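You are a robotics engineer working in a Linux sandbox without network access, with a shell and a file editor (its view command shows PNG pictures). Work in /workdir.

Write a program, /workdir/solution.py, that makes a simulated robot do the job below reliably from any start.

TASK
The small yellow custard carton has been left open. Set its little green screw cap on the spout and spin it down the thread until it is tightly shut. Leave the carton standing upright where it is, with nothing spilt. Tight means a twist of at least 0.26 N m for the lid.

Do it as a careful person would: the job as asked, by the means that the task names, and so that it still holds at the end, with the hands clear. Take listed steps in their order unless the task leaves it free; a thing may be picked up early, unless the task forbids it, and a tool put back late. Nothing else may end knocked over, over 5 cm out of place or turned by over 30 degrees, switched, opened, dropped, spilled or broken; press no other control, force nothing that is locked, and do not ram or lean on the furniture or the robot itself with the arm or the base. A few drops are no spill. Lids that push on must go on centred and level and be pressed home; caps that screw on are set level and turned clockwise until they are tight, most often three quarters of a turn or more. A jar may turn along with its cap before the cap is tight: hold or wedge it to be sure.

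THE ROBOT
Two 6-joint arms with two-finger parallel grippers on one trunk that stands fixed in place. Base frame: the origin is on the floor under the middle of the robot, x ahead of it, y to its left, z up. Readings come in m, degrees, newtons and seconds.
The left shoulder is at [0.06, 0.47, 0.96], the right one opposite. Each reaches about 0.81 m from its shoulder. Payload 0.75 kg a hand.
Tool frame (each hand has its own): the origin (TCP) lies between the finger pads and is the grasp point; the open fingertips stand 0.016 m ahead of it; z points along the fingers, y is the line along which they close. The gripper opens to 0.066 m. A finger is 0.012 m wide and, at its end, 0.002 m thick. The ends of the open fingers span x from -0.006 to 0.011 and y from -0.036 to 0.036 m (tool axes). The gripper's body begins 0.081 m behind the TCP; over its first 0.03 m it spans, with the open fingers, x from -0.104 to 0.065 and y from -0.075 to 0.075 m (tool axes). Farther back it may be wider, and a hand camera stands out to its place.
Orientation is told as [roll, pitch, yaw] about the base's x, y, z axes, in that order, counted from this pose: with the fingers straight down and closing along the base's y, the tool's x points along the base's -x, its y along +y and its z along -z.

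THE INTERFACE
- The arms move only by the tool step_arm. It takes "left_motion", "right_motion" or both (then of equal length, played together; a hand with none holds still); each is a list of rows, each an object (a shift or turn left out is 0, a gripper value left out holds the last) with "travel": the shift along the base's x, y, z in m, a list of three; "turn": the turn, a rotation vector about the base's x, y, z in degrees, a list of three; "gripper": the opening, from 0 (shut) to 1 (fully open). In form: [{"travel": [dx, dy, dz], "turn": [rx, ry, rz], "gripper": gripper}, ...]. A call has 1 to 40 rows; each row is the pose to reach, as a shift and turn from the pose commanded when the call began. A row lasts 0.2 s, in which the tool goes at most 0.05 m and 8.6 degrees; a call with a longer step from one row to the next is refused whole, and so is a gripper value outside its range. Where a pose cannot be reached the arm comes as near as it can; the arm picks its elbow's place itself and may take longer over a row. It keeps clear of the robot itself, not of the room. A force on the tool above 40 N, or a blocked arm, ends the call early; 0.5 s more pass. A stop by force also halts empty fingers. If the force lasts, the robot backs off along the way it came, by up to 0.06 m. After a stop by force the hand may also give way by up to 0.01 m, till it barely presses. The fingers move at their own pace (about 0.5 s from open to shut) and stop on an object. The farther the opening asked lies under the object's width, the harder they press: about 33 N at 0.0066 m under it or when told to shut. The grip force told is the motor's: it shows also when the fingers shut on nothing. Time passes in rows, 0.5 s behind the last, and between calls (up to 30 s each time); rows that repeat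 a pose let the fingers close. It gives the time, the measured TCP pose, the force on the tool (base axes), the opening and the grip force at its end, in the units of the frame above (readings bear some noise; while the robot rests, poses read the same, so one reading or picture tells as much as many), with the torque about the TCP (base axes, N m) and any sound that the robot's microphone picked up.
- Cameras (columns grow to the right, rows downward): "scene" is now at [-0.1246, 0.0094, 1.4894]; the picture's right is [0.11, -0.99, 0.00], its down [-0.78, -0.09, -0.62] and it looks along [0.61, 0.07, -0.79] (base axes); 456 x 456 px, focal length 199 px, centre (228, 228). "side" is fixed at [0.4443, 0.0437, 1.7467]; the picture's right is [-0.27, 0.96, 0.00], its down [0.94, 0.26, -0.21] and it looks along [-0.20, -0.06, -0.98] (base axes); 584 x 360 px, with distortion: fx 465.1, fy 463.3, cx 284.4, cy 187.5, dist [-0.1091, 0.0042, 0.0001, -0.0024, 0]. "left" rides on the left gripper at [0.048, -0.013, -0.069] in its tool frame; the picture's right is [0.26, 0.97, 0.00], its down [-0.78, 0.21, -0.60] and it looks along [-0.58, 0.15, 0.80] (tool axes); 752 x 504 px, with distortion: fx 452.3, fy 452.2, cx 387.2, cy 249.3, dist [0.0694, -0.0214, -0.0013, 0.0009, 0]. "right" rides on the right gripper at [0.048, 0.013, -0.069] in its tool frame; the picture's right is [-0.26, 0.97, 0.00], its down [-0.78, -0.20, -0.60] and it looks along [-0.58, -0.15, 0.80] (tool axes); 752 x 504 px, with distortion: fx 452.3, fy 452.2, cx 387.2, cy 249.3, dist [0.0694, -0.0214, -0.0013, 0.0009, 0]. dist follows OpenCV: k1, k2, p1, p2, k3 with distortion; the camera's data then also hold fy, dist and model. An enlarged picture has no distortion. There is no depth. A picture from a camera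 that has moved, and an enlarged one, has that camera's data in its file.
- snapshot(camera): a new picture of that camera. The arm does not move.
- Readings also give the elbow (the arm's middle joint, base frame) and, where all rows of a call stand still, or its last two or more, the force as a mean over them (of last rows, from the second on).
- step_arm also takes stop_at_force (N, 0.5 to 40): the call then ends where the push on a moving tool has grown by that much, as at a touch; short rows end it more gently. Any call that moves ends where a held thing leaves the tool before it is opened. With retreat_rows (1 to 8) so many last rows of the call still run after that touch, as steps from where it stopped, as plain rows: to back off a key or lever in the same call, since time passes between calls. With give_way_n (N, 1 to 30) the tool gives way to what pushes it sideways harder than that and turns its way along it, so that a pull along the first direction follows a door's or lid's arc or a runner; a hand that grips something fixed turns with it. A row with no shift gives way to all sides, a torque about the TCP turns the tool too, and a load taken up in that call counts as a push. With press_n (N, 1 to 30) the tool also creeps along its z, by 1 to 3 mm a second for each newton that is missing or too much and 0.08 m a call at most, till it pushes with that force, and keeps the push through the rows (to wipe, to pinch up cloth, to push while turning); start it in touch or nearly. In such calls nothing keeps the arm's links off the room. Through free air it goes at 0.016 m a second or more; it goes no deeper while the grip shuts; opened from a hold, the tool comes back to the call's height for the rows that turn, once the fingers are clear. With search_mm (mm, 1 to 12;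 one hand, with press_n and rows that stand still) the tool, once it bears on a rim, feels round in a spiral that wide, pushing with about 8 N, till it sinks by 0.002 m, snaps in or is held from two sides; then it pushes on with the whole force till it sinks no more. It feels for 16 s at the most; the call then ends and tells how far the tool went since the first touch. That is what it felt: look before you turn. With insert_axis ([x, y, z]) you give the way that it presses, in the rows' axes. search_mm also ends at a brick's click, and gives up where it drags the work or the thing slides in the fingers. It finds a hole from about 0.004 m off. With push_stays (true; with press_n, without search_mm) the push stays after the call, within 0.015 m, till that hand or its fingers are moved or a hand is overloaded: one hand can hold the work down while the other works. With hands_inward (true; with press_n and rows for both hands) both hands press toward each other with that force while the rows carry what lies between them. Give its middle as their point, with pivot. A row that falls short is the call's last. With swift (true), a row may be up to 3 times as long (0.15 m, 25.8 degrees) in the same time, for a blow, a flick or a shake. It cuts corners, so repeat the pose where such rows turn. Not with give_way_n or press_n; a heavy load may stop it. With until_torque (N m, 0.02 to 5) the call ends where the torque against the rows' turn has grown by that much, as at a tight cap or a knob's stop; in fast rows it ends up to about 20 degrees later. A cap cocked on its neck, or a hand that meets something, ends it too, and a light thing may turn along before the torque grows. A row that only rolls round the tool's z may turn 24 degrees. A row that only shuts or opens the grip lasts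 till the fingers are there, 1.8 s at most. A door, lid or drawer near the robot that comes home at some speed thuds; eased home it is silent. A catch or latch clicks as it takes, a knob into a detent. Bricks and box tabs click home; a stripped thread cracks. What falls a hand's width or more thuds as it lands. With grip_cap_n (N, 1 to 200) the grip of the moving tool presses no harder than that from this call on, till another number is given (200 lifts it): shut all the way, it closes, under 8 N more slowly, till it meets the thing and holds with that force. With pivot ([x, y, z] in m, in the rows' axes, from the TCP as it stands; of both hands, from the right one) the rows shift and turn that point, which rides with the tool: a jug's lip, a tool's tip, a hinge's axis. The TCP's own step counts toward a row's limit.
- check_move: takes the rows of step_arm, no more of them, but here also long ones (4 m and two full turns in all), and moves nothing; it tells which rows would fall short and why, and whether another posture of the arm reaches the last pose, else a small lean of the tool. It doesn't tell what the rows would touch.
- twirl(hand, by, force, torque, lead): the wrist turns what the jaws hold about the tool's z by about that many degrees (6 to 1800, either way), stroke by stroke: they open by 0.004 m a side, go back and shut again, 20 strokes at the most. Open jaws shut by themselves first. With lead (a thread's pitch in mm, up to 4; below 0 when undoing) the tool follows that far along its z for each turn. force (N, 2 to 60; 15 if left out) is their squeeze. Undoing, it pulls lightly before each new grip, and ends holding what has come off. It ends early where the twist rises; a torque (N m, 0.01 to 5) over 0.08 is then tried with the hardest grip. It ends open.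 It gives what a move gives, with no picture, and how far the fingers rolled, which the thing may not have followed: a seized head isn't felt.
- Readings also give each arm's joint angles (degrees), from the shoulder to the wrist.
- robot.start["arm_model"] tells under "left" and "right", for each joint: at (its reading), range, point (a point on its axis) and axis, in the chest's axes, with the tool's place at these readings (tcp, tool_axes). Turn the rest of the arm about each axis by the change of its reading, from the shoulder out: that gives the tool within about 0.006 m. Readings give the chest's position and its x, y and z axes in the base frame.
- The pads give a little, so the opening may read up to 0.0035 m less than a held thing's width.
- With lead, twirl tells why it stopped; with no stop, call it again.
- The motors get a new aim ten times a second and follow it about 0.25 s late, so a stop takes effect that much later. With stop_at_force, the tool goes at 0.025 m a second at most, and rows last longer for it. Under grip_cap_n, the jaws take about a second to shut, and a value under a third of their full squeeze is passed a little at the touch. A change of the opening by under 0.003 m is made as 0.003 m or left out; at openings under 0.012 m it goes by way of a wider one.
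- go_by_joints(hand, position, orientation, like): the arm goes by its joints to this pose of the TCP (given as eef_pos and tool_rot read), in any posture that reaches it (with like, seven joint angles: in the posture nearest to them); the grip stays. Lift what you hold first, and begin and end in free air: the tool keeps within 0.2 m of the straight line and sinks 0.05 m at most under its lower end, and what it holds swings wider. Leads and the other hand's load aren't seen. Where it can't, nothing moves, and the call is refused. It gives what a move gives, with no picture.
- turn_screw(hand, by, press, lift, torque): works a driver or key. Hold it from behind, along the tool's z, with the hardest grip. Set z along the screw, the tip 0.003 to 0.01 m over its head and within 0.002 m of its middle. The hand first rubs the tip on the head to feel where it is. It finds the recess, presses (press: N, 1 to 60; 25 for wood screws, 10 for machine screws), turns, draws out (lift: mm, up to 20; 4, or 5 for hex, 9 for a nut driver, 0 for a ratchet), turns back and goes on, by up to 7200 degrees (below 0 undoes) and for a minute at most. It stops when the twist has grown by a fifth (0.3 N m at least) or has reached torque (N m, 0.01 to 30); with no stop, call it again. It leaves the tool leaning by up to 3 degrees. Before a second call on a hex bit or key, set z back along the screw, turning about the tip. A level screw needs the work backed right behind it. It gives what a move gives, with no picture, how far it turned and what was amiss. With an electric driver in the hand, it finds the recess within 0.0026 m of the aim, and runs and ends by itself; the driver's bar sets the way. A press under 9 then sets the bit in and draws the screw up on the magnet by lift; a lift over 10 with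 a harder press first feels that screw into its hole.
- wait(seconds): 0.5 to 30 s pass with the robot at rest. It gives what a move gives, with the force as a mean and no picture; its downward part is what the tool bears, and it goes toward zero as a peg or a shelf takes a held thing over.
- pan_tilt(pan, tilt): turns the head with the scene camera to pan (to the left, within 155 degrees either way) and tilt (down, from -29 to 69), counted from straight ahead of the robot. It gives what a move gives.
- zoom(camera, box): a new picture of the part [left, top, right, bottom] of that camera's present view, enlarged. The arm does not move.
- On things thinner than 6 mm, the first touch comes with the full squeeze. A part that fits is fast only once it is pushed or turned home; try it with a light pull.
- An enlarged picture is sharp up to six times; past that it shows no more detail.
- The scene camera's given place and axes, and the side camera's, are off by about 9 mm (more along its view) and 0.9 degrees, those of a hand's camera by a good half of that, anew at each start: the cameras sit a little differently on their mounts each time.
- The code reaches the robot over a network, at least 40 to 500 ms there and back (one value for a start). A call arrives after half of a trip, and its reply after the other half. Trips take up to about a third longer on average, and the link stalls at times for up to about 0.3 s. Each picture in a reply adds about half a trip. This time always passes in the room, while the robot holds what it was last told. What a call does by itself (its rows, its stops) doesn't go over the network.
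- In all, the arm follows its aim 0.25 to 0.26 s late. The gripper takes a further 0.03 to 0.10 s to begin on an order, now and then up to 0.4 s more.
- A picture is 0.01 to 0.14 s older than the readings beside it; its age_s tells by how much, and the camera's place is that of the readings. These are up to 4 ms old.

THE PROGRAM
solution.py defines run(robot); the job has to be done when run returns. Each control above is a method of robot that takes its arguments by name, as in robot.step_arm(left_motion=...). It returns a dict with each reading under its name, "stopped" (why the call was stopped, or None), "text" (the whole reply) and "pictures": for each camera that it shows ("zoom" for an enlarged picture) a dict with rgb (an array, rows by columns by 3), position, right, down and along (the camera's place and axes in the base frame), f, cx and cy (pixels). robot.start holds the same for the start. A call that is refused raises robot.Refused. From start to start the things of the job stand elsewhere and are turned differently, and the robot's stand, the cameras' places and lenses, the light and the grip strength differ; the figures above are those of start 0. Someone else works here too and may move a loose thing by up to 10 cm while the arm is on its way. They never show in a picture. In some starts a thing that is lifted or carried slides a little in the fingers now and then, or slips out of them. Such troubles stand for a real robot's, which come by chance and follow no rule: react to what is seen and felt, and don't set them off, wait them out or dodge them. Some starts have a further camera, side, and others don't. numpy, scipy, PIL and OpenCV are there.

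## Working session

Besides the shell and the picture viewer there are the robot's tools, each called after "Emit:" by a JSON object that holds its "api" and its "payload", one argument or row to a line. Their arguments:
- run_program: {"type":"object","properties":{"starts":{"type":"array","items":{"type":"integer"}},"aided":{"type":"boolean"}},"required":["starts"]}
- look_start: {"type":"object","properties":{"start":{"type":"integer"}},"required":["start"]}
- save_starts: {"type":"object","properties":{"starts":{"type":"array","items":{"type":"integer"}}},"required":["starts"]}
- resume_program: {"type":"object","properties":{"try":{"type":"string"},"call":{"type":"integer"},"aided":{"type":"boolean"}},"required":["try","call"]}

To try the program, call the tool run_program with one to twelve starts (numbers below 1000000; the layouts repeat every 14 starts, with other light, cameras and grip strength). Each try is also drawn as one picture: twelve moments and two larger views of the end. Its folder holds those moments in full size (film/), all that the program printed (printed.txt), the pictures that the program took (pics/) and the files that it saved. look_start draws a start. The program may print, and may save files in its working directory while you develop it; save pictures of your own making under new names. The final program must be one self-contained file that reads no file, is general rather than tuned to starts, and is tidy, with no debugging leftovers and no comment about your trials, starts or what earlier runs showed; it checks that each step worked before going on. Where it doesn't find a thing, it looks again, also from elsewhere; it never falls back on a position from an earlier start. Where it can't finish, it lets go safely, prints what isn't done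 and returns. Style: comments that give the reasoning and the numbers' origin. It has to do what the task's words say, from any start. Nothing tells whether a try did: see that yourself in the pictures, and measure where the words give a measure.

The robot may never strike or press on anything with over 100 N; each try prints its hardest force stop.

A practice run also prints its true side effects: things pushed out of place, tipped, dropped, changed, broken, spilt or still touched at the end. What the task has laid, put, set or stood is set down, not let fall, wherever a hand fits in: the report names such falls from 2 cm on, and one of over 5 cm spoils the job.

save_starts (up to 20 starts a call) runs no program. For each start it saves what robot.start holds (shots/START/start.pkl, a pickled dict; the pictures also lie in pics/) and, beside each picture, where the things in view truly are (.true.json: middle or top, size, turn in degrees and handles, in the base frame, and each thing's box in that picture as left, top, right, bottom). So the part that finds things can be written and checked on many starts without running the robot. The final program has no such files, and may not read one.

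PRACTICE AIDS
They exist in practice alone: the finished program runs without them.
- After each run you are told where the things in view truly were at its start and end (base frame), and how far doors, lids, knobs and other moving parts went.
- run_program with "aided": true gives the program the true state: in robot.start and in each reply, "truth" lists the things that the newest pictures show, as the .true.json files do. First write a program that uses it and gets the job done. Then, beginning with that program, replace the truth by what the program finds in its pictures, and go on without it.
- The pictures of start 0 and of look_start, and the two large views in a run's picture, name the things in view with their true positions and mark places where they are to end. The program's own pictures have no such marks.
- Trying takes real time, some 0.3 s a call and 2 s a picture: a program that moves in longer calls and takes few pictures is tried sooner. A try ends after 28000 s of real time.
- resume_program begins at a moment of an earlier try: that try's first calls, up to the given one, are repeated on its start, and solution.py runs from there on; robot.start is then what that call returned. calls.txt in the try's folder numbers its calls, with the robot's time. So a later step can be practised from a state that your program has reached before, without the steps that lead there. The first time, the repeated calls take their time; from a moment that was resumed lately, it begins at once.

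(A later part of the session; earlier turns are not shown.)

```bash
cd /workdir; for s in 5 2; do sed -n '/INJECT/,$p' runs/032_start$s/trace.txt | grep -v " move \| follow " | sed 's/ cus .*//' | cut -c1-170 | head -62; echo; done; sed -n '/INJECT/,$p' runs/032_start3/trace.txt | head -8; tail -22 runs/032_start0/trace.txt | cut -c1-120 | head -12
```

```text
28 INJECT ('flip', 0.4, 0.0)
29   L grip [ 394.1    0.7 1114.3] [-124  -64  154] gap 46.2 eff [-0.2 -0.5 -2.6 -0.1 -0.4] 0.00 tz -0.20 lid [389 -13 895] y107 t180
31 >>> Trouble: (injected ('flip', 0.4, 0.0)).
31 == survey
35     locate_carton q0.70 [ 423.1  161.6 1018.9] [0.6 0.7] yaw 125  -
39   L settle [355.7  15.6 958.7] [-57  35   0] err [-0.3 -0.3 -0.1]
40     poses q0.85 t178 h66 | q0.61 t16 h-44 | q0.60 t5 h-65 | q0.58 t107 h134 | q0.46 t11 h56 [395.7  -8.6 893. ] lid [389 -13 895] y107 t180
41   L settle [341.9  -5.3 958.9] [-18  35   2] err [ 1.1 -0.9  0.1]
42     poses q0.85 t177 h69 | q0.65 t14 h-15 | q0.62 t4 h-29 | q0.60 t111 h172 | q0.49 t58 h146 [398.8  -4.2 894.6] lid [389 -13 895] y107 t180
45     INSPECTED t177 h71 [398.6  -4.2 894.7] -
45 == shift_cap -1.0
45 == pick left Grasp(room=0.03, heading=np.float64(-34.46417783982588), lean=220)
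49     cap_outline q0.84 [398.9  -5.7 894.1] [0.8 1.8]   lid [389 -13 895] y107 t180
50   L settle [387.2   0.2 916.9] [-36  40   2] err [ 0.1 -1.4  2.2]
51     cap_outline q0.84 [398.1  -5.8 895.7] [0.4 2.2]   lid [389 -13 895] y107 t180
54   L settle [395.4  -3.5 904.9] [-36  39   2] err [0.6 0.4 0.6]
55     cap_outline q0.87 [398.2  -6.2 896.1] [0.3 2.2]   lid [389 -13 895] y107 t180
56   L grip [394.6  -3.4 904.2] [-36  39   2] gap 26.4 eff [ 0.1  0.4 -0.6  0.1  0.3] 0.06 tz -0.19 lid [390 -11 896] y107 t180
58     cap_outline q0.80 [398.6  -4.5 913.6] [-0.1  1.9]   lid [391 -11 913] y107 t180
58 == hand_over
64   L settle [ 409.3    7.3 1167.6] [165 -64  77] err [-0.3 -2.  -1.1]
64 == pick right Grasp(room=0.03, heading=-15, lean=35)
66     cap_outline q0.65 [ 407.9    0.8 1167.3] [ 14.6 -48.5]   lid [ 409   -6 1173] y121 t60
67   R settle [ 406.6  -25.5 1186.9] [-29  -7  49] err [ 0.5  0.6 -0.4]
68     cap_outline q0.69 [ 407.6    0.6 1167.8] [ 14.2 -48.5]   lid [ 409   -6 1173] y121 t60
69   R settle [ 410.1  -15.8 1179. ] [-29  -6  50] err [0.1 0.3 0.6]
70     cap_outline q0.72 [ 407.     0.3 1168.1] [ 13.7 -48. ]   lid [ 409   -5 1173] y121 t60
71   R grip [ 409.9  -15.5 1179.5] [-29  -6  50] gap 26.2 eff [-0.4  0.3 -0.1  0.2  0.4] 0.09 tz -0.15 lid [ 408   -5 1173] y121 t61
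72   L grip [ 408.1    8.  1168.1] [165 -64  77] gap 46.4 eff [-0.6 -0.2  0.9 -0.1  0.2] -0.04 tz 0.20 lid [ 408   -6 1173] y121 t61
76     cap_outline q0.90 [ 405.7   -0.  1169. ] [ 14.4 -48. ]   lid [ 407   -6 1173] y121 t61
76 == set_down
80   R settle [346.5  39.7 926.7] [61 35  0] err [0.3 1.5 2.6]
81   R press [348.9  43.2 915.8] [61 36  0] gap 26.2 eff [ 0.5  2.1  2.2 -0.1 -0.4] -0.07 tz -0.02 lid [350  44 903] y-171 t2
82   R press [349.5  44.2 908.7] [61 37  0] gap 26.2 eff [-0.2  4.   2.7 -0.  -0.4] 0.01 tz 0.05 lid [350  45 896] y-171 t3
83   R grip [351.1  42.6 908.8] [60 37  0] gap 46.2 eff [-0.1 -1.3 -2.8  0.1  0.3] 0.07 tz 0.04 lid [350  45 895] y-171 t0
83 == survey
88     locate_carton q0.57 [ 416.8  160.2 1021.6] [-1.4  0.2] yaw 125  lid [350  45 895] y-171 t0
88 == pick left Grasp(room=0.03, heading=np.float64(-47.071919171277955), lean=35)
92     cap_outline q0.92 [358.4  51.8 882.9] [-0.8 -1.8]   lid [350  45 895] y-171 t0
93   L settle [349.3  58.5 914.3] [-48  34   2] err [-1.1 -0.5 -0.4]
94     cap_outline q0.94 [357.4  51.1 884.5] [-0.1 -2. ]   lid [350  45 895] y-171 t0
95   L settle [356.7  52.2 904.1] [-48  34   2] err [ 1.2 -0.2 -0.1]
96     cap_outline q0.94 [357.7  50.9 884.8] [-0.4 -1.8]   lid [350  45 895] y-171 t0
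97   L grip [358.1  53.  904. ] [-48  34   2] gap 26.2 eff [-0.4  0.7  1.2 -0.  -0.4] -0.02 tz 0.09 lid [353  47 896] y-171 t0
99     cap_outline q0.96 [359.4  53.9 899.1] [-0.1 -2.8]   lid [353  48 910] y-171 t1
99 == seat_cap
103     cap_outline q0.96 [ 393.3  176.2 1070.8] [-0.4  0.2]   lid [ 390  174 1081] y-164 t2
103     spout_outline q0.81 [ 440.2  169.7 1017. ] [ 1.  -1.7]   lid [ 390  174 1081] y-164 t2
105     cap_outline q0.96 [ 442.4  172.2 1028.8] [ 1.3 -1.1]   lid [ 439  170 1038] y-164 t0
105     spout_outline q0.81 [ 440.   169.6 1019. ] [ 1.2 -1.6]   lid [ 439  170 1038] y-164 t0
106   L settle [ 440.   168.8 1044.8] [-42  33   1] err [ 0.7 -0.6 -0. ]
107     cap_outline q0.85 [ 440.9  168.9 1025.7] [ 1. -2.]   lid [ 438  166 1035] y-165 t0
107     spout_outline q0.82 [ 440.4  169.6 1019. ] [ 1.2 -1.7]   lid [ 438  166 1035] y-165 t0
108   L settle [ 439.2  168.8 1041.3] [-42  33   1] err [-0.4 -0.8  0.2]
115     locate_capped q0.26 [ 440.5  168.2 1019.1] [ 0.7 -1.2]  depth 7.9 lid [ 437  166 1028] y-165 t0
117     cap_outline q0.96 [ 439.7  170.7 1032.6] [ 0.9 -1.5]   lid [ 437  168 1042] y-165 t0
117     spout_outline q0.83 [ 440.2  169.6 1018.5] [ 1.2 -1.6]   lid [ 437  168 1042] y-165 t0
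118   L settle [ 439.3  170.9 1044.2] [-42  33   0] err [-0.3  1.3 -0.3]
119     cap_outline q0.81 [ 440.4  170.8 1024.9] [ 1.5 -1.6]   lid [ 437  168 1034] y-165 t1
119     spout_outline q0.76 [ 440.7  169.7 1019. ] [ 1.2 -1.7]   lid [ 437  168 1034] y-165 t1
123   L settle [ 439.8  170.  1041.5] [-42  33   0] err [0.3 0.3 0.2]
125     locate_capped q0.70 [ 441.8  169.2 1014.3] [ 0.8 -1.5]  depth 4.6 lid [ 438  167 1024] y-165 t0

29 INJECT ('spout', 200, 0.012, 0.012)
30   L grip [ 426.8   98.7 1048.5] [-43  42  -2] gap 46.2 eff [ 0.4 -0.  -1.   0.1  0.3] 0.03 tz 0.02 lid [378 109 895] y81 t180
31   L grip [ 426.6   98.5 1048.6] [-43  42  -2] gap 46.2 eff [-0.3  0.2  0.5  0.1  0. ] 0.03 tz 0.03 lid [378 109 895] y81 t180
31 >>> Trouble: (injected ('spout', 200, 0.012, 0.012)) the cap left the tool.
31 == survey
35     locate_carton q0.71 [ 432.8  102.8 1028. ] [-0.1 -1.3] yaw 93  lid [378 109 895] y81 t180
39   L settle [356.5 143.9 959.2] [-48  35   0] err [1.1 0.1 0.4]
40     poses q0.84 t177 h162 | q0.62 t7 h-37 | q0.60 t19 h-48 | q0.54 t104 h136 | q0.54 t13 h54 [380.3 111.2 892.9] lid [378 109 895] y81 t180
41   L settle [345.5 119.5 957.9] [-8 35  1] err [ 2.  -1.8 -0.9]
42     poses q0.85 t179 h-14 | q0.65 t13 h0 | q0.62 t110 h179 | q0.60 t3 h15 | q0.47 t162 h169 [388.3 115.4 901.4] lid [378 109 895] y81 t180
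45     INSPECTED t179 h-14 [388.3 115.4 901.4] lid [378 109 895] y81 t180
45 == shift_cap -1.0
45 == pick left Grasp(room=np.float64(0.01879201100577783), heading=np.float64(2.7896803499340166), lean=225)
49     cap_outline q0.82 [389.1 113.4 905.4] [ 1.6 -1.3]   lid [378 109 895] y81 t180
50   L settle [369.8 111.8 924.5] [ 4 46 -2] err [-1.6 -1.2 -0.5]
51     cap_outline q0.86 [388.1 112.4 905.5] [ 1.3 -1. ]   lid [378 109 895] y81 t180
53   L settle [383.8 112.8 913.4] [ 4 46 -1] err [ 1.1  0.6 -0.1]
54     cap_outline q0.86 [387.6 111.4 905.2] [ 1.2 -1.4]   lid [378 109 895] y81 t180
56   L settle [382.1 111.1 913.7] [ 4 46 -1] err [-0.1 -0.2  0.5]
57     cap_outline q0.86 [387.7 111.8 905. ] [ 1.2 -1.4]   lid [378 109 895] y81 t180
58   L grip [382.1 111.  913.8] [ 4 46 -2] gap 26.2 eff [ 0.2 -0.3  0.4 -0.1  0. ] -0.03 tz 0.02 lid [377 109 896] y81 t180
60     cap_outline q0.81 [387.2 111.4 921.6] [ 0.8 -1. ]   lid [378 109 912] y80 t180
60 == hand_over
66   L settle [ 411.2    8.9 1168.1] [154 -62  68] err [ 1.1 -0.7 -1.8]
66 == pick right Grasp(room=0.03, heading=-15, lean=35)
68     cap_outline q0.67 [ 416.7   -0.  1183.8] [ 15.5 -49. ]   lid [ 417   -1 1179] y-174 t58
69   R settle [ 414.   -27.2 1201. ] [-29  -8  50] err [-1.5  0.2 -2.1]
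70     cap_outline q0.69 [ 416.6   -1.2 1185.9] [ 13.3 -49.5]   lid [ 417   -1 1179] y-174 t58
74   R settle [ 419.6  -18.3 1195.3] [-30  -6  51] err [ 0.9 -0.  -0.5]
75     cap_outline q0.74 [ 417.    -2.  1185.3] [ 13.1 -49.6]   lid [ 416   -1 1180] y-174 t58
76   R grip [ 419.6  -18.2 1195.2] [-29  -6  51] gap 26.2 eff [-0.  -0.5  0.8  0.2 -0. ] 0.03 tz -0.10 lid [ 416   -1 1180] y-174 t58
77   L grip [ 409.7    9.3 1169.6] [155 -62  68] gap 46.1 eff [ 0.3 -0.6  0.7 -0.1 -0. ] -0.03 tz -0.03 lid [ 416   -1 1180] y-174 t58
81     cap_outline q0.98 [ 417.1   -2.7 1185.9] [ 14.5 -49.5]   lid [ 417   -1 1180] y-174 t58
81 == set_down
85   R settle [366.6 -20.5 921.2] [56 35 -1] err [-1.  -1.4 -1.9]
86   R press [369.6 -15.8 913.8] [56 36 -1] gap 26.2 eff [ 0.3  4.5  3.2 -0.1 -0.5] -0.02 tz 0.06 lid [365  -6 898] y-110 t7
87   R press [369.7 -15.8 913.7] [56 36 -1] gap 26.2 eff [ 0.5  4.1  2.6 -0.1 -0.4] -0.03 tz 0.06 lid [365  -6 898] y-110 t7
88   R grip [371.2 -16.7 915.4] [56 36  0] gap 46.2 eff [ 0.2 -1.1 -1.2 -0.  -0.2] -0.01 tz 0.02 lid [365  -6 895] y-110 t0
88 == survey
93     locate_carton q0.68 [ 434.6  103.  1026.6] [ 0.2 -1.2] yaw 93  -
93 == pick left Grasp(room=0.03, heading=np.float64(-37.011532883875645), lean=35)
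97     cap_outline q0.96 [373.1  -0.7 885.7] [ 0.7 -0.5]   lid [365  -6 895] y-110 t0
98   L settle [364.9   6.1 916.2] [-37  34   0] err [ 0.3  0.4 -1.4]
99     cap_outline q0.94 [371.5  -2.8 887.1] [ 1.  -0.8]   lid [365  -6 895] y-110 t0
100   L settle [369.2  -1.1 906.6] [-37  34   0] err [-0.5  0.3 -0.3]
101     cap_outline q0.97 [371.3  -3.1 887.2] [ 0.9 -0.7]   lid [365  -6 895] y-110 t0
102   L grip [369.5  -1.1 906.5] [-37  34   0] gap 26.2 eff [ 0.3  0.  -0.  -0.   0.3] 0.00 tz -0.11 lid [366  -5 896] y-110 t0
104     cap_outline q0.98 [372.7  -3.  902.2] [ 1.2 -1.3]   lid [367  -6 910] y-110 t0
104 == seat_cap
108     cap_outline q0.98 [ 418.5  121.4 1064.8] [0.4 0.4]   lid [ 415  119 1075] y-121 t3
108     spout_outline q0.85 [ 441.5  104.2 1015.7] [ 2.9 -1.4]   lid [ 415  119 1075] y-121 t3
110     cap_outline q0.93 [ 441.9  104.8 1029.4] [ 2.7 -0.9]   lid [ 439  103 1040] y-121 t0
110     spout_outline q0.78 [ 441.8  102.1 1017.8] [ 2.9 -1.5]   lid [ 439  103 1040] y-121 t0
111   L settle [ 439.   103.8 1043.6] [-44  32  -1] err [-1.2  0.2 -0.2]
112     cap_outline q0.75 [ 440.6  102.1 1024.6] [ 3.  -1.8]   lid [ 438  100 1035] y-121 t0
112     spout_outline q0.81 [ 442.1  102.3 1017.9] [ 2.8 -1.6]   lid [ 438  100 1035] y-121 t0
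115   L settle [ 440.5  104.2 1041.1] [-44  32  -1] err [-0.1  0.2  1.2]
117     locate_capped q0.76 [ 442.7  101.6 1013.5] [ 2.6 -1.3]  depth 4.6 lid [ 440  100 1024] y-121 t0
118   L grip [ 440.1  104.6 1030.4] [-44  32  -1] gap 46.1 eff [-0.3 -1.  -0.5 -0.1  0. ] -0.04 tz 0.00 lid [ 439  100 1024] y-121 t0
120   L settle [ 435.   109.4 1045.3] [-43  32  -1] err [-0.8  0.8 -0.8]
121     locate_capped q0.69 [ 441.9  102.8 1012.9] [ 2.6 -1.1]  depth 4.7 lid [ 439  100 1024] y-121 t0
121     yaw 92

27 INJECT ('spout', 20, 0.012, 0.012)
28   L grip [ 463.5  133.1 1053.9] [-39  45  -4] gap 46.0 eff [-0.3  0.2  2.2  0.1 -0.4] 0.06 tz -0.04 lid [673 106 895] y147 t180 cus [453 124 956] y-63 t0
29   L grip [ 463.5  133.1 1053. ] [-39  45  -4] gap 46.0 eff [ 0.3  0.6 -1.3 -0.   0.2] -0.02 tz 0.03 lid [673 106 895] y147 t180 cus [453 124 956] y-63 t0
29 >>> Trouble: (injected ('spout', 20, 0.012, 0.012)) the cap left the tool.
29 == survey
30   L move [ 440.4  156.6 1091.9] [-40  45  -4] err [ 1.7 -1.5  3.5]
31   L move [ 294.9  420.1 1126.6] [-20  26   0] err [-5.1  0.1  6.6]
33     locate_carton q0.59 [ 448.3  117.6 1028.5] [-1.1  0.4] yaw 112  - cus [453 124 956] y-63 t0
13   L settle [403.  -48.3 904.9] [-13  44  -2] err [ 0.5 -0.4  0.2]
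14     cap_outline q0.94 [407.8 -49.  886.2] [0.7 0.7]   lid [410 -50 895] y90 t0 cus [430  90 956] y-17 t0
15   L grip [403.9 -48.1 904.9] [-13  44  -2] gap 26.0 eff [-0.4 -0.6  0.5  0.1 -0.3] 0.04 tz 0.17 lid [410 -50 896] y90
16   L move [403.5 -50.  919.1] [-13  44  -2] err [-0.4 -1.9 -0.8]
17     cap_outline q1.00 [406.8 -51.1 901.1] [1.4 1. ]   lid [410 -52 910] y90 t1 cus [430  90 956] y-17 t0
18   L move [371.4 -40.2 956.4] [-13  44  -2] err [1.4 0.2 1.5]
19   L move [ 371.7  -42.  1074.4] [-13  44  -2] err [ 0.3 -1.8 -3.6]
20   L move [ 319.9   32.  1004.5] [-123  -28   -2] err [-80.1 112.  -73.5]
20 >>> Trouble: the left arm fell short of its goal.
20 == survey
21   L move [ 284.5   41.7 1013.9] [-124  -28   -7] err [-24.   30.2 -34.7]
21 >>> Trouble: the left arm fell short of its goal.
```

```bash
cd /workdir && ls && wc -l src/*.py && cat src/1_see.py
```

```text
__pycache__
an1.py
an10.py
an11.py
an12.py
an13.py
an14.py
an15.py
an16.py
an17.py
an18.py
an19.py
an2.py
an20.py
an3.py
an4.py
an5.py
an6.py
an7.py
an8.py
an9.py
build.sh
collect.py
data
e1.py
e2.py
e3.py
e4.py
e5.py
e6.py
ed.py
ev.py
ev1.py
ev2.py
exp.sh
exp014.py
exp028.py
exp032.py
lib.py
near.py
pics
proto.py
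replay.py
runs
scenario.txt
sheet.py
shots
show.py
solution.py
src
src_v030
start0
state.pkl
state10.pkl
state7.pkl
state9.pkl
sumry.py
t_a.py
t_cal.py
t_cal2.py
t_cp.py
t_ct.py
t_ct2.py
t_ct3.py
t_ct4.py
t_flap.py
t_fr.py
t_fr2.py
t_held.py
t_ho.py
t_ho2.py
t_ho3.py
t_hold.py
t_loose.py
t_ls.py
t_moved.py
t_plan.py
t_set.py
t_slide.py
t_sp.py
t_turn.py
t_tw.py
t_tw2.py
v
vis.py
vis_old.py
  463 src/1_see.py
  195 src/2_arm.py
  208 src/3_plan.py
  611 src/4_job.py
   88 src/9_dev.py
 1565 total
"""Screw the green cap onto the open custard carton.

The head camera finds carton and cap. One hand sets the cap on the spout under its own
camera and screws it down in strokes, while the other holds the carton against the twist.
The spout lies beyond the reach of an upright tool, so the turning hand leans, and each
stroke is an arc of the whole hand about the spout.

Lengths are in metres and angles in degrees, unless a name says otherwise.
"""
from collections import namedtuple
from contextlib import suppress

import cv2
import numpy as np
from scipy.ndimage import map_coordinates
from scipy.spatial.transform import Rotation


class Trouble(Exception):
    """A step did not work out."""


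# ---------------------------------------------------------------- geometry

UP = np.array([0.0, 0.0, 1.0])
FINGERS_DOWN = np.diag([-1.0, 1.0, -1.0])  # the tool's axes when it reads [0, 0, 0]
norm = np.linalg.norm


def unit(v):
    return np.asarray(v, float) / norm(v)


def level(heading):
    """The level direction with this heading."""
    return np.array([np.cos(np.radians(heading)), np.sin(np.radians(heading)), 0.0])


def heading_of(v):
    return np.degrees(np.arctan2(v[1], v[0]))


def wrap(angle, period=360):
    return (angle + period / 2) % period - period / 2


def turn(vector):
    return cv2.Rodrigues(np.radians(vector))[0]


def turn_vector(R):
    return Rotation.from_matrix(R).as_rotvec(degrees=True)


def angle_between(a, b):
    return np.degrees(np.arctan2(norm(np.cross(a, b)), a @ b))


def swing(a, b):
    """The shortest turn that takes direction a to direction b."""
    return turn(unit(np.cross(a, b) + [1e-12, 0, 0]) * angle_between(a, b))


def upright(axis=UP, yaw=0.0):
    """The axes (columns) of a thing that stands along axis and is turned by yaw."""
    return swing(UP, axis) @ turn(yaw * UP)


def orient(heading, lean, axis=UP):
    """Tool axes with the fingers leaning from straight down toward heading.

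    They close level, and the camera hangs on the low side, from where it sees under the cap.
    """
    return upright(axis, heading) @ turn([0.0, -lean, 0.0]) @ FINGERS_DOWN


# ---------------------------------------------------------------- shapes
# All sizes were measured in enlarged hand-camera pictures. An outline is a list of marks on
# the edges that an eye (given in the thing's own axes) sees: point, tangent, kind of edge.
# The tangents run anticlockwise round the dark, green or yellow side of their edge.

DARK, GREEN, YELLOW, SHARP = range(4)
# Mixes of red, green and blue that rise from a dark or a green side to whatever lies behind it.
MIXES = np.array([[0.33, 0.33, 0.33], [1, -0.5, 0]], np.float32)

# Height and radius along the cap's wall and rounded shoulder, from its lower rim.
CAP_PROFILE = np.array([(0.0, 0.01354), (0.00799, 0.01338), (0.00922, 0.01323),
                        (0.01021, 0.01279), (0.01079, 0.01216), (0.01089, 0.01174)])
CAP_RADIUS, CAP_HEIGHT, MOUTH = CAP_PROFILE[0, 1], CAP_PROFILE[-1, 0], 0.0121
# Spout and carton are told from the middle of the spout's rim.
BORE, RIM, NECK_FOOT, NECK_HEIGHT = 0.00958, 0.0110, 0.01069, 0.01004
FLANGE, FLANGE_THICKNESS = 0.01629, 0.00106
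CARTON_HEIGHT = 0.133
CARTON_HALF = np.array([0.0355, 0.022, 0.061])
CARTON_MIDDLE = (CARTON_HALF[2] - CARTON_HEIGHT) * UP
# Width and height along the white label of a narrow face, clockwise; a folded flap juts into it.
LABEL = np.array([(-0.019, -0.09), (-0.019, -0.0247), (-0.0095, -0.0247), (0.0, -0.0343),
                  (0.0095, -0.0247), (0.019, -0.0247), (0.019, -0.09)])
# How far the cap's rim lies under the spout's: set on the thread, and screwed down.
SEATED, DOWN = 0.0046, 0.0074
PITCH = 0.004
# The middle of the fingertips' edge in tool axes, and half its length.
TIP, TIP_HALF = np.array([0.003, 0.0, 0.016]), 0.005
# A finger's span in x, and in y from its pad, at two places along z; 0.5 mm is added all round.
FINGER_HULL = (((-0.0025, 0.0085), (-0.0005, 0.002), 0.0165),
               ((-0.013, 0.015), (0.002, 0.0155), -0.016))

CIRCLE = np.array([level(a) for a in range(0, 360, 6)])
AROUND = np.cross(UP, CIRCLE)


def marks(points, tangents, kind):
    return np.c_[points, np.broadcast_to(tangents, np.shape(points)), np.full(len(points), kind)]


def in_sight(eye, outline, radius, low, high):
    """The marks that a cylinder about the z axis does not hide."""
    points = outline[:, :3]
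    rays = (eye - points) / norm(eye - points, axis=1)[:, None]
    way = points[:, None] + np.linspace(0.001, 0.05, 50)[:, None] * rays[:, None]
    inside = (norm(way[..., :2], axis=2) < radius) & (way[..., 2] > low) & (way[..., 2] < high)
    return outline[~inside.any(1)]


def flanks(eye, radius, low, high, kind):
    """The two straight edges of a cylinder about the z axis."""
    half = np.degrees(np.arccos(min(1.0, radius / norm(eye[:2]))))
    heights = np.outer(np.linspace(low, high, 6), UP)
    return np.concatenate([marks(radius * level(heading_of(eye) + side * half) + heights,
                                 side * UP, kind) for side in (1, -1)])


def cap_outline(eye):
    """Where the sight grazes the cap all round, and the edge of its dark mouth if that shows."""
    end = np.sign(eye[2] - CAP_HEIGHT / 2)
    wall = CAP_PROFILE[:, 1, None] * CIRCLE[:, None] + np.outer(CAP_PROFILE[:, 0], UP)
    outward = ((eye - wall) * CIRCLE[:, None]).sum(2)
    grazed = np.arctan2(end * (eye[2] - wall[..., 2]), -outward).argmin(1)
    mouth = (CIRCLE @ level(heading_of(eye)) > 0) & (unit(eye)[2] < -0.15)
    return np.r_[marks(wall[np.arange(len(wall)), grazed], end * AROUND, GREEN),
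                 flanks(eye, 0.01346, 0.0015, 0.008, GREEN), marks(MOUTH * CIRCLE, -AROUND, DARK)[mouth]]


def spout_outline(eye):
    def ring(radius, height, kind=SHARP):
        return marks(radius * CIRCLE + height * UP, AROUND, kind)

    near = CIRCLE @ level(heading_of(eye))
    return np.r_[ring(BORE, 0, DARK), ring(RIM, 0), ring(NECK_FOOT, -NECK_HEIGHT)[near > 0.25],
                 in_sight(eye, ring(FLANGE, -NECK_HEIGHT), RIM + 0.001, -NECK_HEIGHT, 0.001),
                 ring(FLANGE, -NECK_HEIGHT - FLANGE_THICKNESS)[near > 0.6],
                 flanks(eye, (RIM + NECK_FOOT) / 2, 0.001 - NECK_HEIGHT, -0.001, SHARP)]


def capped_outline(depth):
    """The cap, and what shows of the spout when the cap sits that deep on it."""
    def outline(eye):
        spout = spout_outline(eye - depth * UP)
        spout[:, 2] += depth
        below = in_sight(eye, spout[spout[:, 2] < 0], CAP_RADIUS + 0.0003, 0, CAP_HEIGHT)
        return np.r_[cap_outline(eye), below]
    return outline


def carton_outline(eye):
    faces = [side * axis for axis in np.eye(3) for side in (1, -1)]
    seen = [(eye - CARTON_MIDDLE - face * CARTON_HALF) @ face > 0 for face in faces]
    edges = []
    for face in np.array(faces)[seen]:
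        for neighbour, both in zip(faces, seen):
            along = np.cross(face, neighbour)
            if along.any() and not (both and along.sum() < 0):
                seen_length = 2 * abs(along @ CARTON_HALF) * norm(np.cross(along, unit(eye)))
                steps = np.linspace(-0.92, 0.92, 2 + int(seen_length / 0.004))
                points = CARTON_MIDDLE + (face + neighbour + np.outer(steps, along)) * CARTON_HALF
                edges.append(marks(points, along, SHARP if both else YELLOW))
    return np.concatenate(edges)


def top_outline(eye):
    edges = carton_outline(eye)
    return edges[edges[:, 2] > CARTON_MIDDLE[2] + CARTON_HALF[2] - 0.001]


def label_outline(eye):
    """The label that faces the eye. Unlike the carton's edges, it is crisp on any background."""
    corners = np.insert(LABEL, 0, CARTON_HALF[0], axis=1) * [np.sign(eye[0]), np.sign(eye[0]), 1]
    return np.concatenate([marks(np.linspace(a, b, 11 + int(norm(b - a) / 0.012))[1:-1],
                                 unit(b - a), YELLOW) for a, b in zip(corners, corners[1:])])


def finger_outline(gap):
    """The last 16 mm of both fingers, which flare from the tips' edge, in tool axes."""
    near, far = TIP + [TIP_HALF, gap / 2, 0], TIP + [-TIP_HALF, gap / 2, 0]
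    outer = near + [0, 0.00145, 0]
    lines = ((far + [-0.0053, 0.0013, -0.016], far), (far, near),
             (outer, outer + [0.0033, 0.0067, -0.016]))
    steps = np.linspace(0.15, 0.85, 10)
    outline = np.concatenate([marks((a + np.outer(steps, b - a)) * [1, side, 1],
                                    -side * unit(b - a) * [1, side, 1], DARK)
                              for side in (1, -1) for a, b in lines])
    return lambda eye: outline


# ---------------------------------------------------------------- seeing

class Fit(namedtuple('Fit', 'quality place axes')):
    """A thing's pose. Its quality is the share of the outline's marks that meet an edge."""

    @property
    def axis(self):
        return self.axes[:, 2]

    @property
    def yaw(self):
        return heading_of(self.axes[:, 0])


def quality_of(fit):
    return fit.quality


def slopes(image, blur):
    return np.gradient(cv2.GaussianBlur(image, (0, 0), blur), axis=(1, 0))


def yellowness(rgb):
    """Unlike wood, yellow holds nearly as much green as red, and hardly any blue."""
    r, g, b = np.moveaxis(cv2.GaussianBlur(rgb, (0, 0), 0.6), 2, 0)
    return (np.minimum(g, r) - 0.5 * r - b) / (g + 20)


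def edge_response(kind, gx, gy, nx, ny):
    """How well the edge (gx, gy) in a picture agrees with a mark whose normal is (nx, ny)."""
    if kind == SHARP:  # no side is known, so such edges are kept at twice their angle
        nx, ny = nx * nx - ny * ny, 2 * nx * ny
    return gx * nx + gy * ny - (0.6 if kind == SHARP else 1.0) * np.abs(gx * ny - gy * nx)


class View:
    """A picture without distortion, its camera, and the fitting of outlines to its edges."""

    def __init__(self, picture, shift=0.0):
        self.f, self.centre = float(picture['f']), np.array([picture['cx'], picture['cy']], float)
        self.eye = np.array(picture['position'], float) + shift
        self.axes = np.array([picture['right'], picture['down'], picture['along']], float)
        rgb = np.asarray(picture['rgb'])
        self.size = np.array(rgb.shape[1::-1])
        if picture.get('dist') is not None:
            lens, plain = (np.array([[self.f, 0, self.centre[0]], [0, fy, self.centre[1]], [0, 0, 1]])
                           for fy in (picture.get('fy', self.f), self.f))
            maps = cv2.initUndistortRectifyMap(lens, np.array(picture['dist'], float), None, plain,
                                               rgb.shape[1::-1], cv2.CV_32FC1)
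            rgb = cv2.remap(rgb, *maps, cv2.INTER_LINEAR, borderMode=cv2.BORDER_REPLICATE)
        self.rgb = rgb.astype(np.float32)
        self.hidden = np.zeros(rgb.shape[:2], np.uint8)
        self.shrunk = {}

        gx, gy = slopes(self.rgb, 1.2)
        light = cv2.blur(self.rgb.mean(2), (41, 41)) + 15
        self.edges = [(gx @ mix / light, gy @ mix / light) for mix in MIXES]
        self.edges.append(slopes(-yellowness(self.rgb), 1.0))
        # The glossy carton mirrors the white spout, but softly. A real edge is steeper when
        # looked at finely than widely; the median slope stands for the camera's grain.
        xx, yy, xy = (gx * gx).sum(2), (gy * gy).sum(2), (gx * gy).sum(2)
        fine = np.sqrt(xx + yy) + 1e-6
        wide = np.sqrt(sum((g * g).sum(2) for g in slopes(self.rgb, 3.5)))
        sharp = np.maximum(fine - 1.2 * wide, 0) / max(np.median(fine), 0.3)
        weight = 0.05 * sharp ** 2 / (sharp ** 2 + 2.25) * (1 + 0.02 * sharp) / fine ** 2
        self.edges.append((weight * (xx - yy), weight * 2 * xy))

    def project(self, points):
        seen = (points - self.eye) @ self.axes.T
        return self.centre + self.f * seen[..., :2] / np.maximum(seen[..., 2:], 1e-3)

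    def ray(self, pixel):
        return np.r_[(pixel - self.centre) / self.f, 1] @ self.axes

    def distance(self, point):
        return (point - self.eye) @ self.axes[2]

    def pixels_per_mm(self, point):
        return 1e-3 * self.f / max(self.distance(point), 0.02)

    def at_height(self, pixel, height):
        ray = self.ray(pixel)
        return self.eye + ray * (height - self.eye[2]) / min(ray[2], -1e-3)

    def hide(self, points):
        """Leave out the edges behind the convex thing that has these corners."""
        hull = cv2.convexHull(np.clip(self.project(points), -9999, 9999).astype(np.int32))
        cv2.fillConvexPoly(self.hidden, hull, 1)
        self.shrunk = {}

    def hide_cap(self, cap):
        hull = np.concatenate([(r + 0.0008) * CIRCLE + z * 1.07 * UP for z, r in CAP_PROFILE])
        self.hide(cap.place + hull @ cap.axes.T)

    def hide_fingers(self, place, axes, gap):
        corners = np.array([(x, gap / 2 + y, z) for xs, ys, z in FINGER_HULL for x in xs for y in ys])
        for side in (1, -1):
            self.hide(place + corners * [1, side, 1] @ axes.T)

    def lay_out(self, outline, place, axes):
        """An outline's marks, with their pixels and normals in the picture."""
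        found = outline((self.eye - place) @ axes)
        pixels = self.project(place + found[:, :3] @ axes.T)
        along = self.project(place + (found[:, :3] + 1e-4 * found[:, 3:6]) @ axes.T) - pixels
        along /= norm(along, axis=1)[:, None] + 1e-9
        return found, pixels, np.c_[-along[:, 1], along[:, 0]]

    def search(self, outline, guess, axes, reach, depth_reach, grain):
        """The best place within reach across, and depth_reach along, the line of sight.

        The picture is shrunk to pixels of about grain (mm); each mark then votes for all the
        shifts that put it on an edge. Votes level off, so one strong edge cannot win alone.
        """
        distance, scale = max(self.distance(guess), 0.02), self.pixels_per_mm(guess)
        shrink = min(1.0, 1 / (grain * scale))
        m = int(1e3 * reach * scale * shrink)
        pad = 2 * m + 2
        if (shrink, m) not in self.shrunk:
            self.shrunk[shrink, m] = [[np.pad(cv2.GaussianBlur(cv2.resize(
                g * (1 - self.hidden) / shrink, None, fx=shrink, fy=shrink,
                interpolation=cv2.INTER_AREA), (0, 0), 0.9), pad) for g in pair]
                for pair in self.edges]
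        best = Fit(-1.0, guess, axes)
        # Steps of 2 % in distance keep a thing's edges within about a shrunk pixel.
        steps = int(min(depth_reach / distance, 0.3) / 0.02)
        for farther in np.exp(0.02 * np.arange(-steps, steps + 1)):
            place = self.eye + (guess - self.eye) * farther
            found, pixels, normals = self.lay_out(outline, place, axes)
            votes = np.zeros((2 * m + 1, 2 * m + 1), np.float32)
            corners = np.round((pixels + 0.5) * shrink - 0.5).astype(int) + pad - m
            for (x, y), normal, kind in zip(corners, normals.astype(np.float32),
                                            found[:, 6].astype(int)):
                gx, gy = (g[y:y + 2 * m + 1, x:x + 2 * m + 1] for g in self.shrunk[shrink, m][kind])
                if min(x, y) >= 0 and gx.shape == votes.shape:
                    votes += 1 - 1 / (1 + np.maximum(edge_response(kind, gx, gy, *normal), 0) / 0.025)
            quality = votes.max() / len(found)
            if quality > best.quality:
                y, x = np.unravel_index(votes.argmax(), votes.shape)
                pixel_size = 1e-3 / shrink / self.pixels_per_mm(place + axes @ found[:, :3].mean(0))
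                shift = pixel_size * np.array([x - m, y - m]) @ self.axes[:2]
                best = Fit(quality, place + shift, axes)
        return best

    def nearest_edges(self, pixels, normals, kinds, width):
        """For each mark: the best edge within width (pixels), whether there is one, and
        whether the mark is in view at all."""
        offsets = np.arange(-width, width + 0.01, 0.5)
        across = pixels[:, None] + offsets[:, None] * normals[:, None]
        g = np.zeros(across.shape[:2])
        for kind in set(kinds.astype(int)):
            these = kinds == kind
            gx, gy = (map_coordinates(e, across[these].T[::-1], order=1).T for e in self.edges[kind])
            g[these] = edge_response(kind, gx, gy, normals[these, :1], normals[these, 1:])
        inner = g[:, 1:-1]
        peaks = (inner > g[:, :-2]) & (inner >= g[:, 2:]) & (inner > 0.012)
        i = (peaks * np.minimum(inner, 0.1) * (1 - 0.6 * np.abs(offsets[1:-1]) / width)).argmax(1) + 1
        before, top, after = (g[np.arange(len(g)), i + k] for k in (-1, 0, 1))
        offset = offsets[i] + 0.25 * (before - after) / np.minimum(before - 2 * top + after, -1e-6)
        shown = ((pixels > width + 3) & (pixels < self.size - width - 3)).all(1)
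        shown &= map_coordinates(self.hidden, pixels.T[::-1], order=0) == 0
        return pixels + offset[:, None] * normals, peaks.any(1) & shown, shown

    def refine(self, outline, place, axes, slack=5.0, widths=(1.2, 0.8, 0.5, 0.4)):
        """Fit a pose to the edges within ever narrower widths (mm) of the marks.

        slack tells by how many degrees the axes given may be off.
        """
        scale, turned = self.pixels_per_mm(place), np.zeros(3)
        for width in widths:
            found, pixels, normals = self.lay_out(outline, place, axes)
            edges, met, shown = self.nearest_edges(pixels, normals, found[:, 6],
                                                   max(2, round(width * scale)))
            # How far (mm) each mark misses its edge, and how that changes per mm and per degree.
            arms = found[:, :3] @ axes.T
            nudges = [*1e-3 * np.eye(3), *(np.cross(np.radians(axis), arms) for axis in np.eye(3))]
            nudged = [self.project(place + arms + 0.01 * nudge) - pixels for nudge in nudges]
            rates = (np.array(nudged) * normals).sum(2).T / 0.01 / scale
            first = misses = np.where(met, ((pixels - edges) * normals).sum(1) / scale, 0)
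            stiffness = np.repeat([0.01, width / 4 / slack], 3) ** 2
            for _ in range(10):  # least squares, in which stray edges count ever less
                weighted = rates.T * met / (1 + (misses / max(width / 5, 0.4 / scale)) ** 2)
                step = -np.linalg.solve(weighted @ rates + np.diag(stiffness),
                                        weighted @ first + stiffness * np.r_[0, 0, 0, turned])
                misses = first + rates @ step
            place, axes, turned = place + 1e-3 * step[:3], turn(step[3:]) @ axes, turned + step[3:]
        met &= np.abs(misses) < max(0.4 * width, 0.6 / scale)
        # Cap and spout are judged apart, so that a clear cap cannot vouch for the spout.
        parts = [part for part in (found[:, 6] == GREEN, found[:, 6] != GREEN) if part.any()]
        shares = [met[part].sum() / max(shown[part].sum(), 30) for part in parts]
        return Fit(np.prod(shares) ** (1 / len(shares)), place, axes)

    def locate(self, outline, guess, axis, reach, slack=5.0):
        """The pose of a small round thing within reach of guess."""
        rough = self.search(outline, guess, upright(axis), reach, reach, 0.4)
        # A tilt of a few degrees makes the search mistake the distance.
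        seeds = [self.eye + (rough.place - self.eye) * share for share in (0.92, 0.96, 1, 1.04, 1.08)]
        return max((self.refine(outline, seed, rough.axes, slack) for seed in [guess] + seeds),
                   key=quality_of)

    def cap_poses(self, middle, reach):
        """The best fit for each way that a cap may lie: flat, leaning or on its side."""
        fits = []
        for tilt in (0, 30, 90, 150, 180):
            for heading in range(0, 360, 30 if tilt % 180 else 360):
                axes = turn(tilt * level(heading))
                fit = self.search(cap_outline, middle - CAP_HEIGHT / 2 * axes[:, 2], axes,
                                  reach, reach, 1.2)
                fit = self.refine(cap_outline, fit.place, fit.axes, 15.0, (3, 2, 1.2))
                fits.append(self.locate(cap_outline, fit.place, fit.axis, 0.004))
        return fits

    def locate_carton(self, guess, reach):
        """The carton's pose from afar. The bands are wide for its bulging walls and round corners."""
        rough = max((self.search(carton_outline, guess, upright(UP, yaw), reach, reach, 1.6)
                     for yaw in range(0, 180, 12)), key=quality_of)
        return self.refine(carton_outline, rough.place, rough.axes, 4.0, (5, 3.5, 2.5, 2.5))

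    def locate_label(self, guess, reach):
        """The carton's pose from before a narrow face."""
        rough = self.search(label_outline, guess.place, guess.axes, reach, reach, 1.2)
        return self.refine(label_outline, rough.place, rough.axes, 8.0, (3, 2, 1.2, 0.8))

    def locate_capped(self, guess, axis, reach):
        """The cap on the spout, and how deep it sits."""
        def refined(start, depth, *widths):
            return self.refine(capped_outline(depth), start.place, start.axes, 3.0, widths)

        cap = self.locate(cap_outline, guess, axis, reach, 2.0)
        fits = [(refined(cap, depth, 0.6, 0.4), depth)
                for depth in np.arange(0, DOWN + 0.001, 0.0005)]
        # In the shade the cap's rim may mislead, so it is also sought together with the flange.
        fits += [(self.locate(capped_outline(depth), guess, axis, reach, 3.0), depth)
                 for depth in np.linspace(SEATED, DOWN, 5)]
        best, depth = max(fits, key=lambda fit: fit[0].quality)
        depths = depth + np.linspace(-0.0004, 0.0004, 9)
        qualities = np.array([refined(best, depth, 0.3).quality for depth in depths])
        depth = np.average(depths, weights=np.maximum(qualities - qualities.max() + 0.08, 0))
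        return refined(best, depth, 0.3, 0.3), depth

    def carton_yaw(self, rim, axis):
        """The heading (0 to 180) of the carton's length, from its top's edges round the spout."""
        yaws = np.arange(0, 180, 3)
        votes = np.array([self.search(top_outline, rim, upright(axis, yaw), 0.001, 0, 0.8).quality
                          for yaw in yaws])
        offsets = wrap(yaws - yaws[votes.argmax()], 180)
        weights = np.maximum(votes - 0.7 * votes.max(), 0) * (np.abs(offsets) < 10) + 1e-12
        return yaws[votes.argmax()] + np.average(offsets, weights=weights)

    def patches(self, kind):
        """Green or yellow patches as (middle pixel, area in pixels), the largest first."""
        r, g, b = np.moveaxis(cv2.GaussianBlur(self.rgb, (0, 0), 0.6), 2, 0)
        if kind == GREEN:
            mask = g - np.maximum(r, b) > 0.12 * (g + 15)
        else:
            mask = (yellowness(self.rgb) > 0.04) & (g > 40)
        mask = cv2.morphologyEx(mask.astype(np.uint8), cv2.MORPH_CLOSE, np.ones((5, 5), np.uint8))
        _, _, stats, _ = cv2.connectedComponentsWithStats(mask)
        found = [(s[:2] + (s[2:4] - 1) / 2, s[4]) for s in stats[1:] if s[4] >= 6]
        return sorted(found, key=lambda patch: -patch[1])
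```

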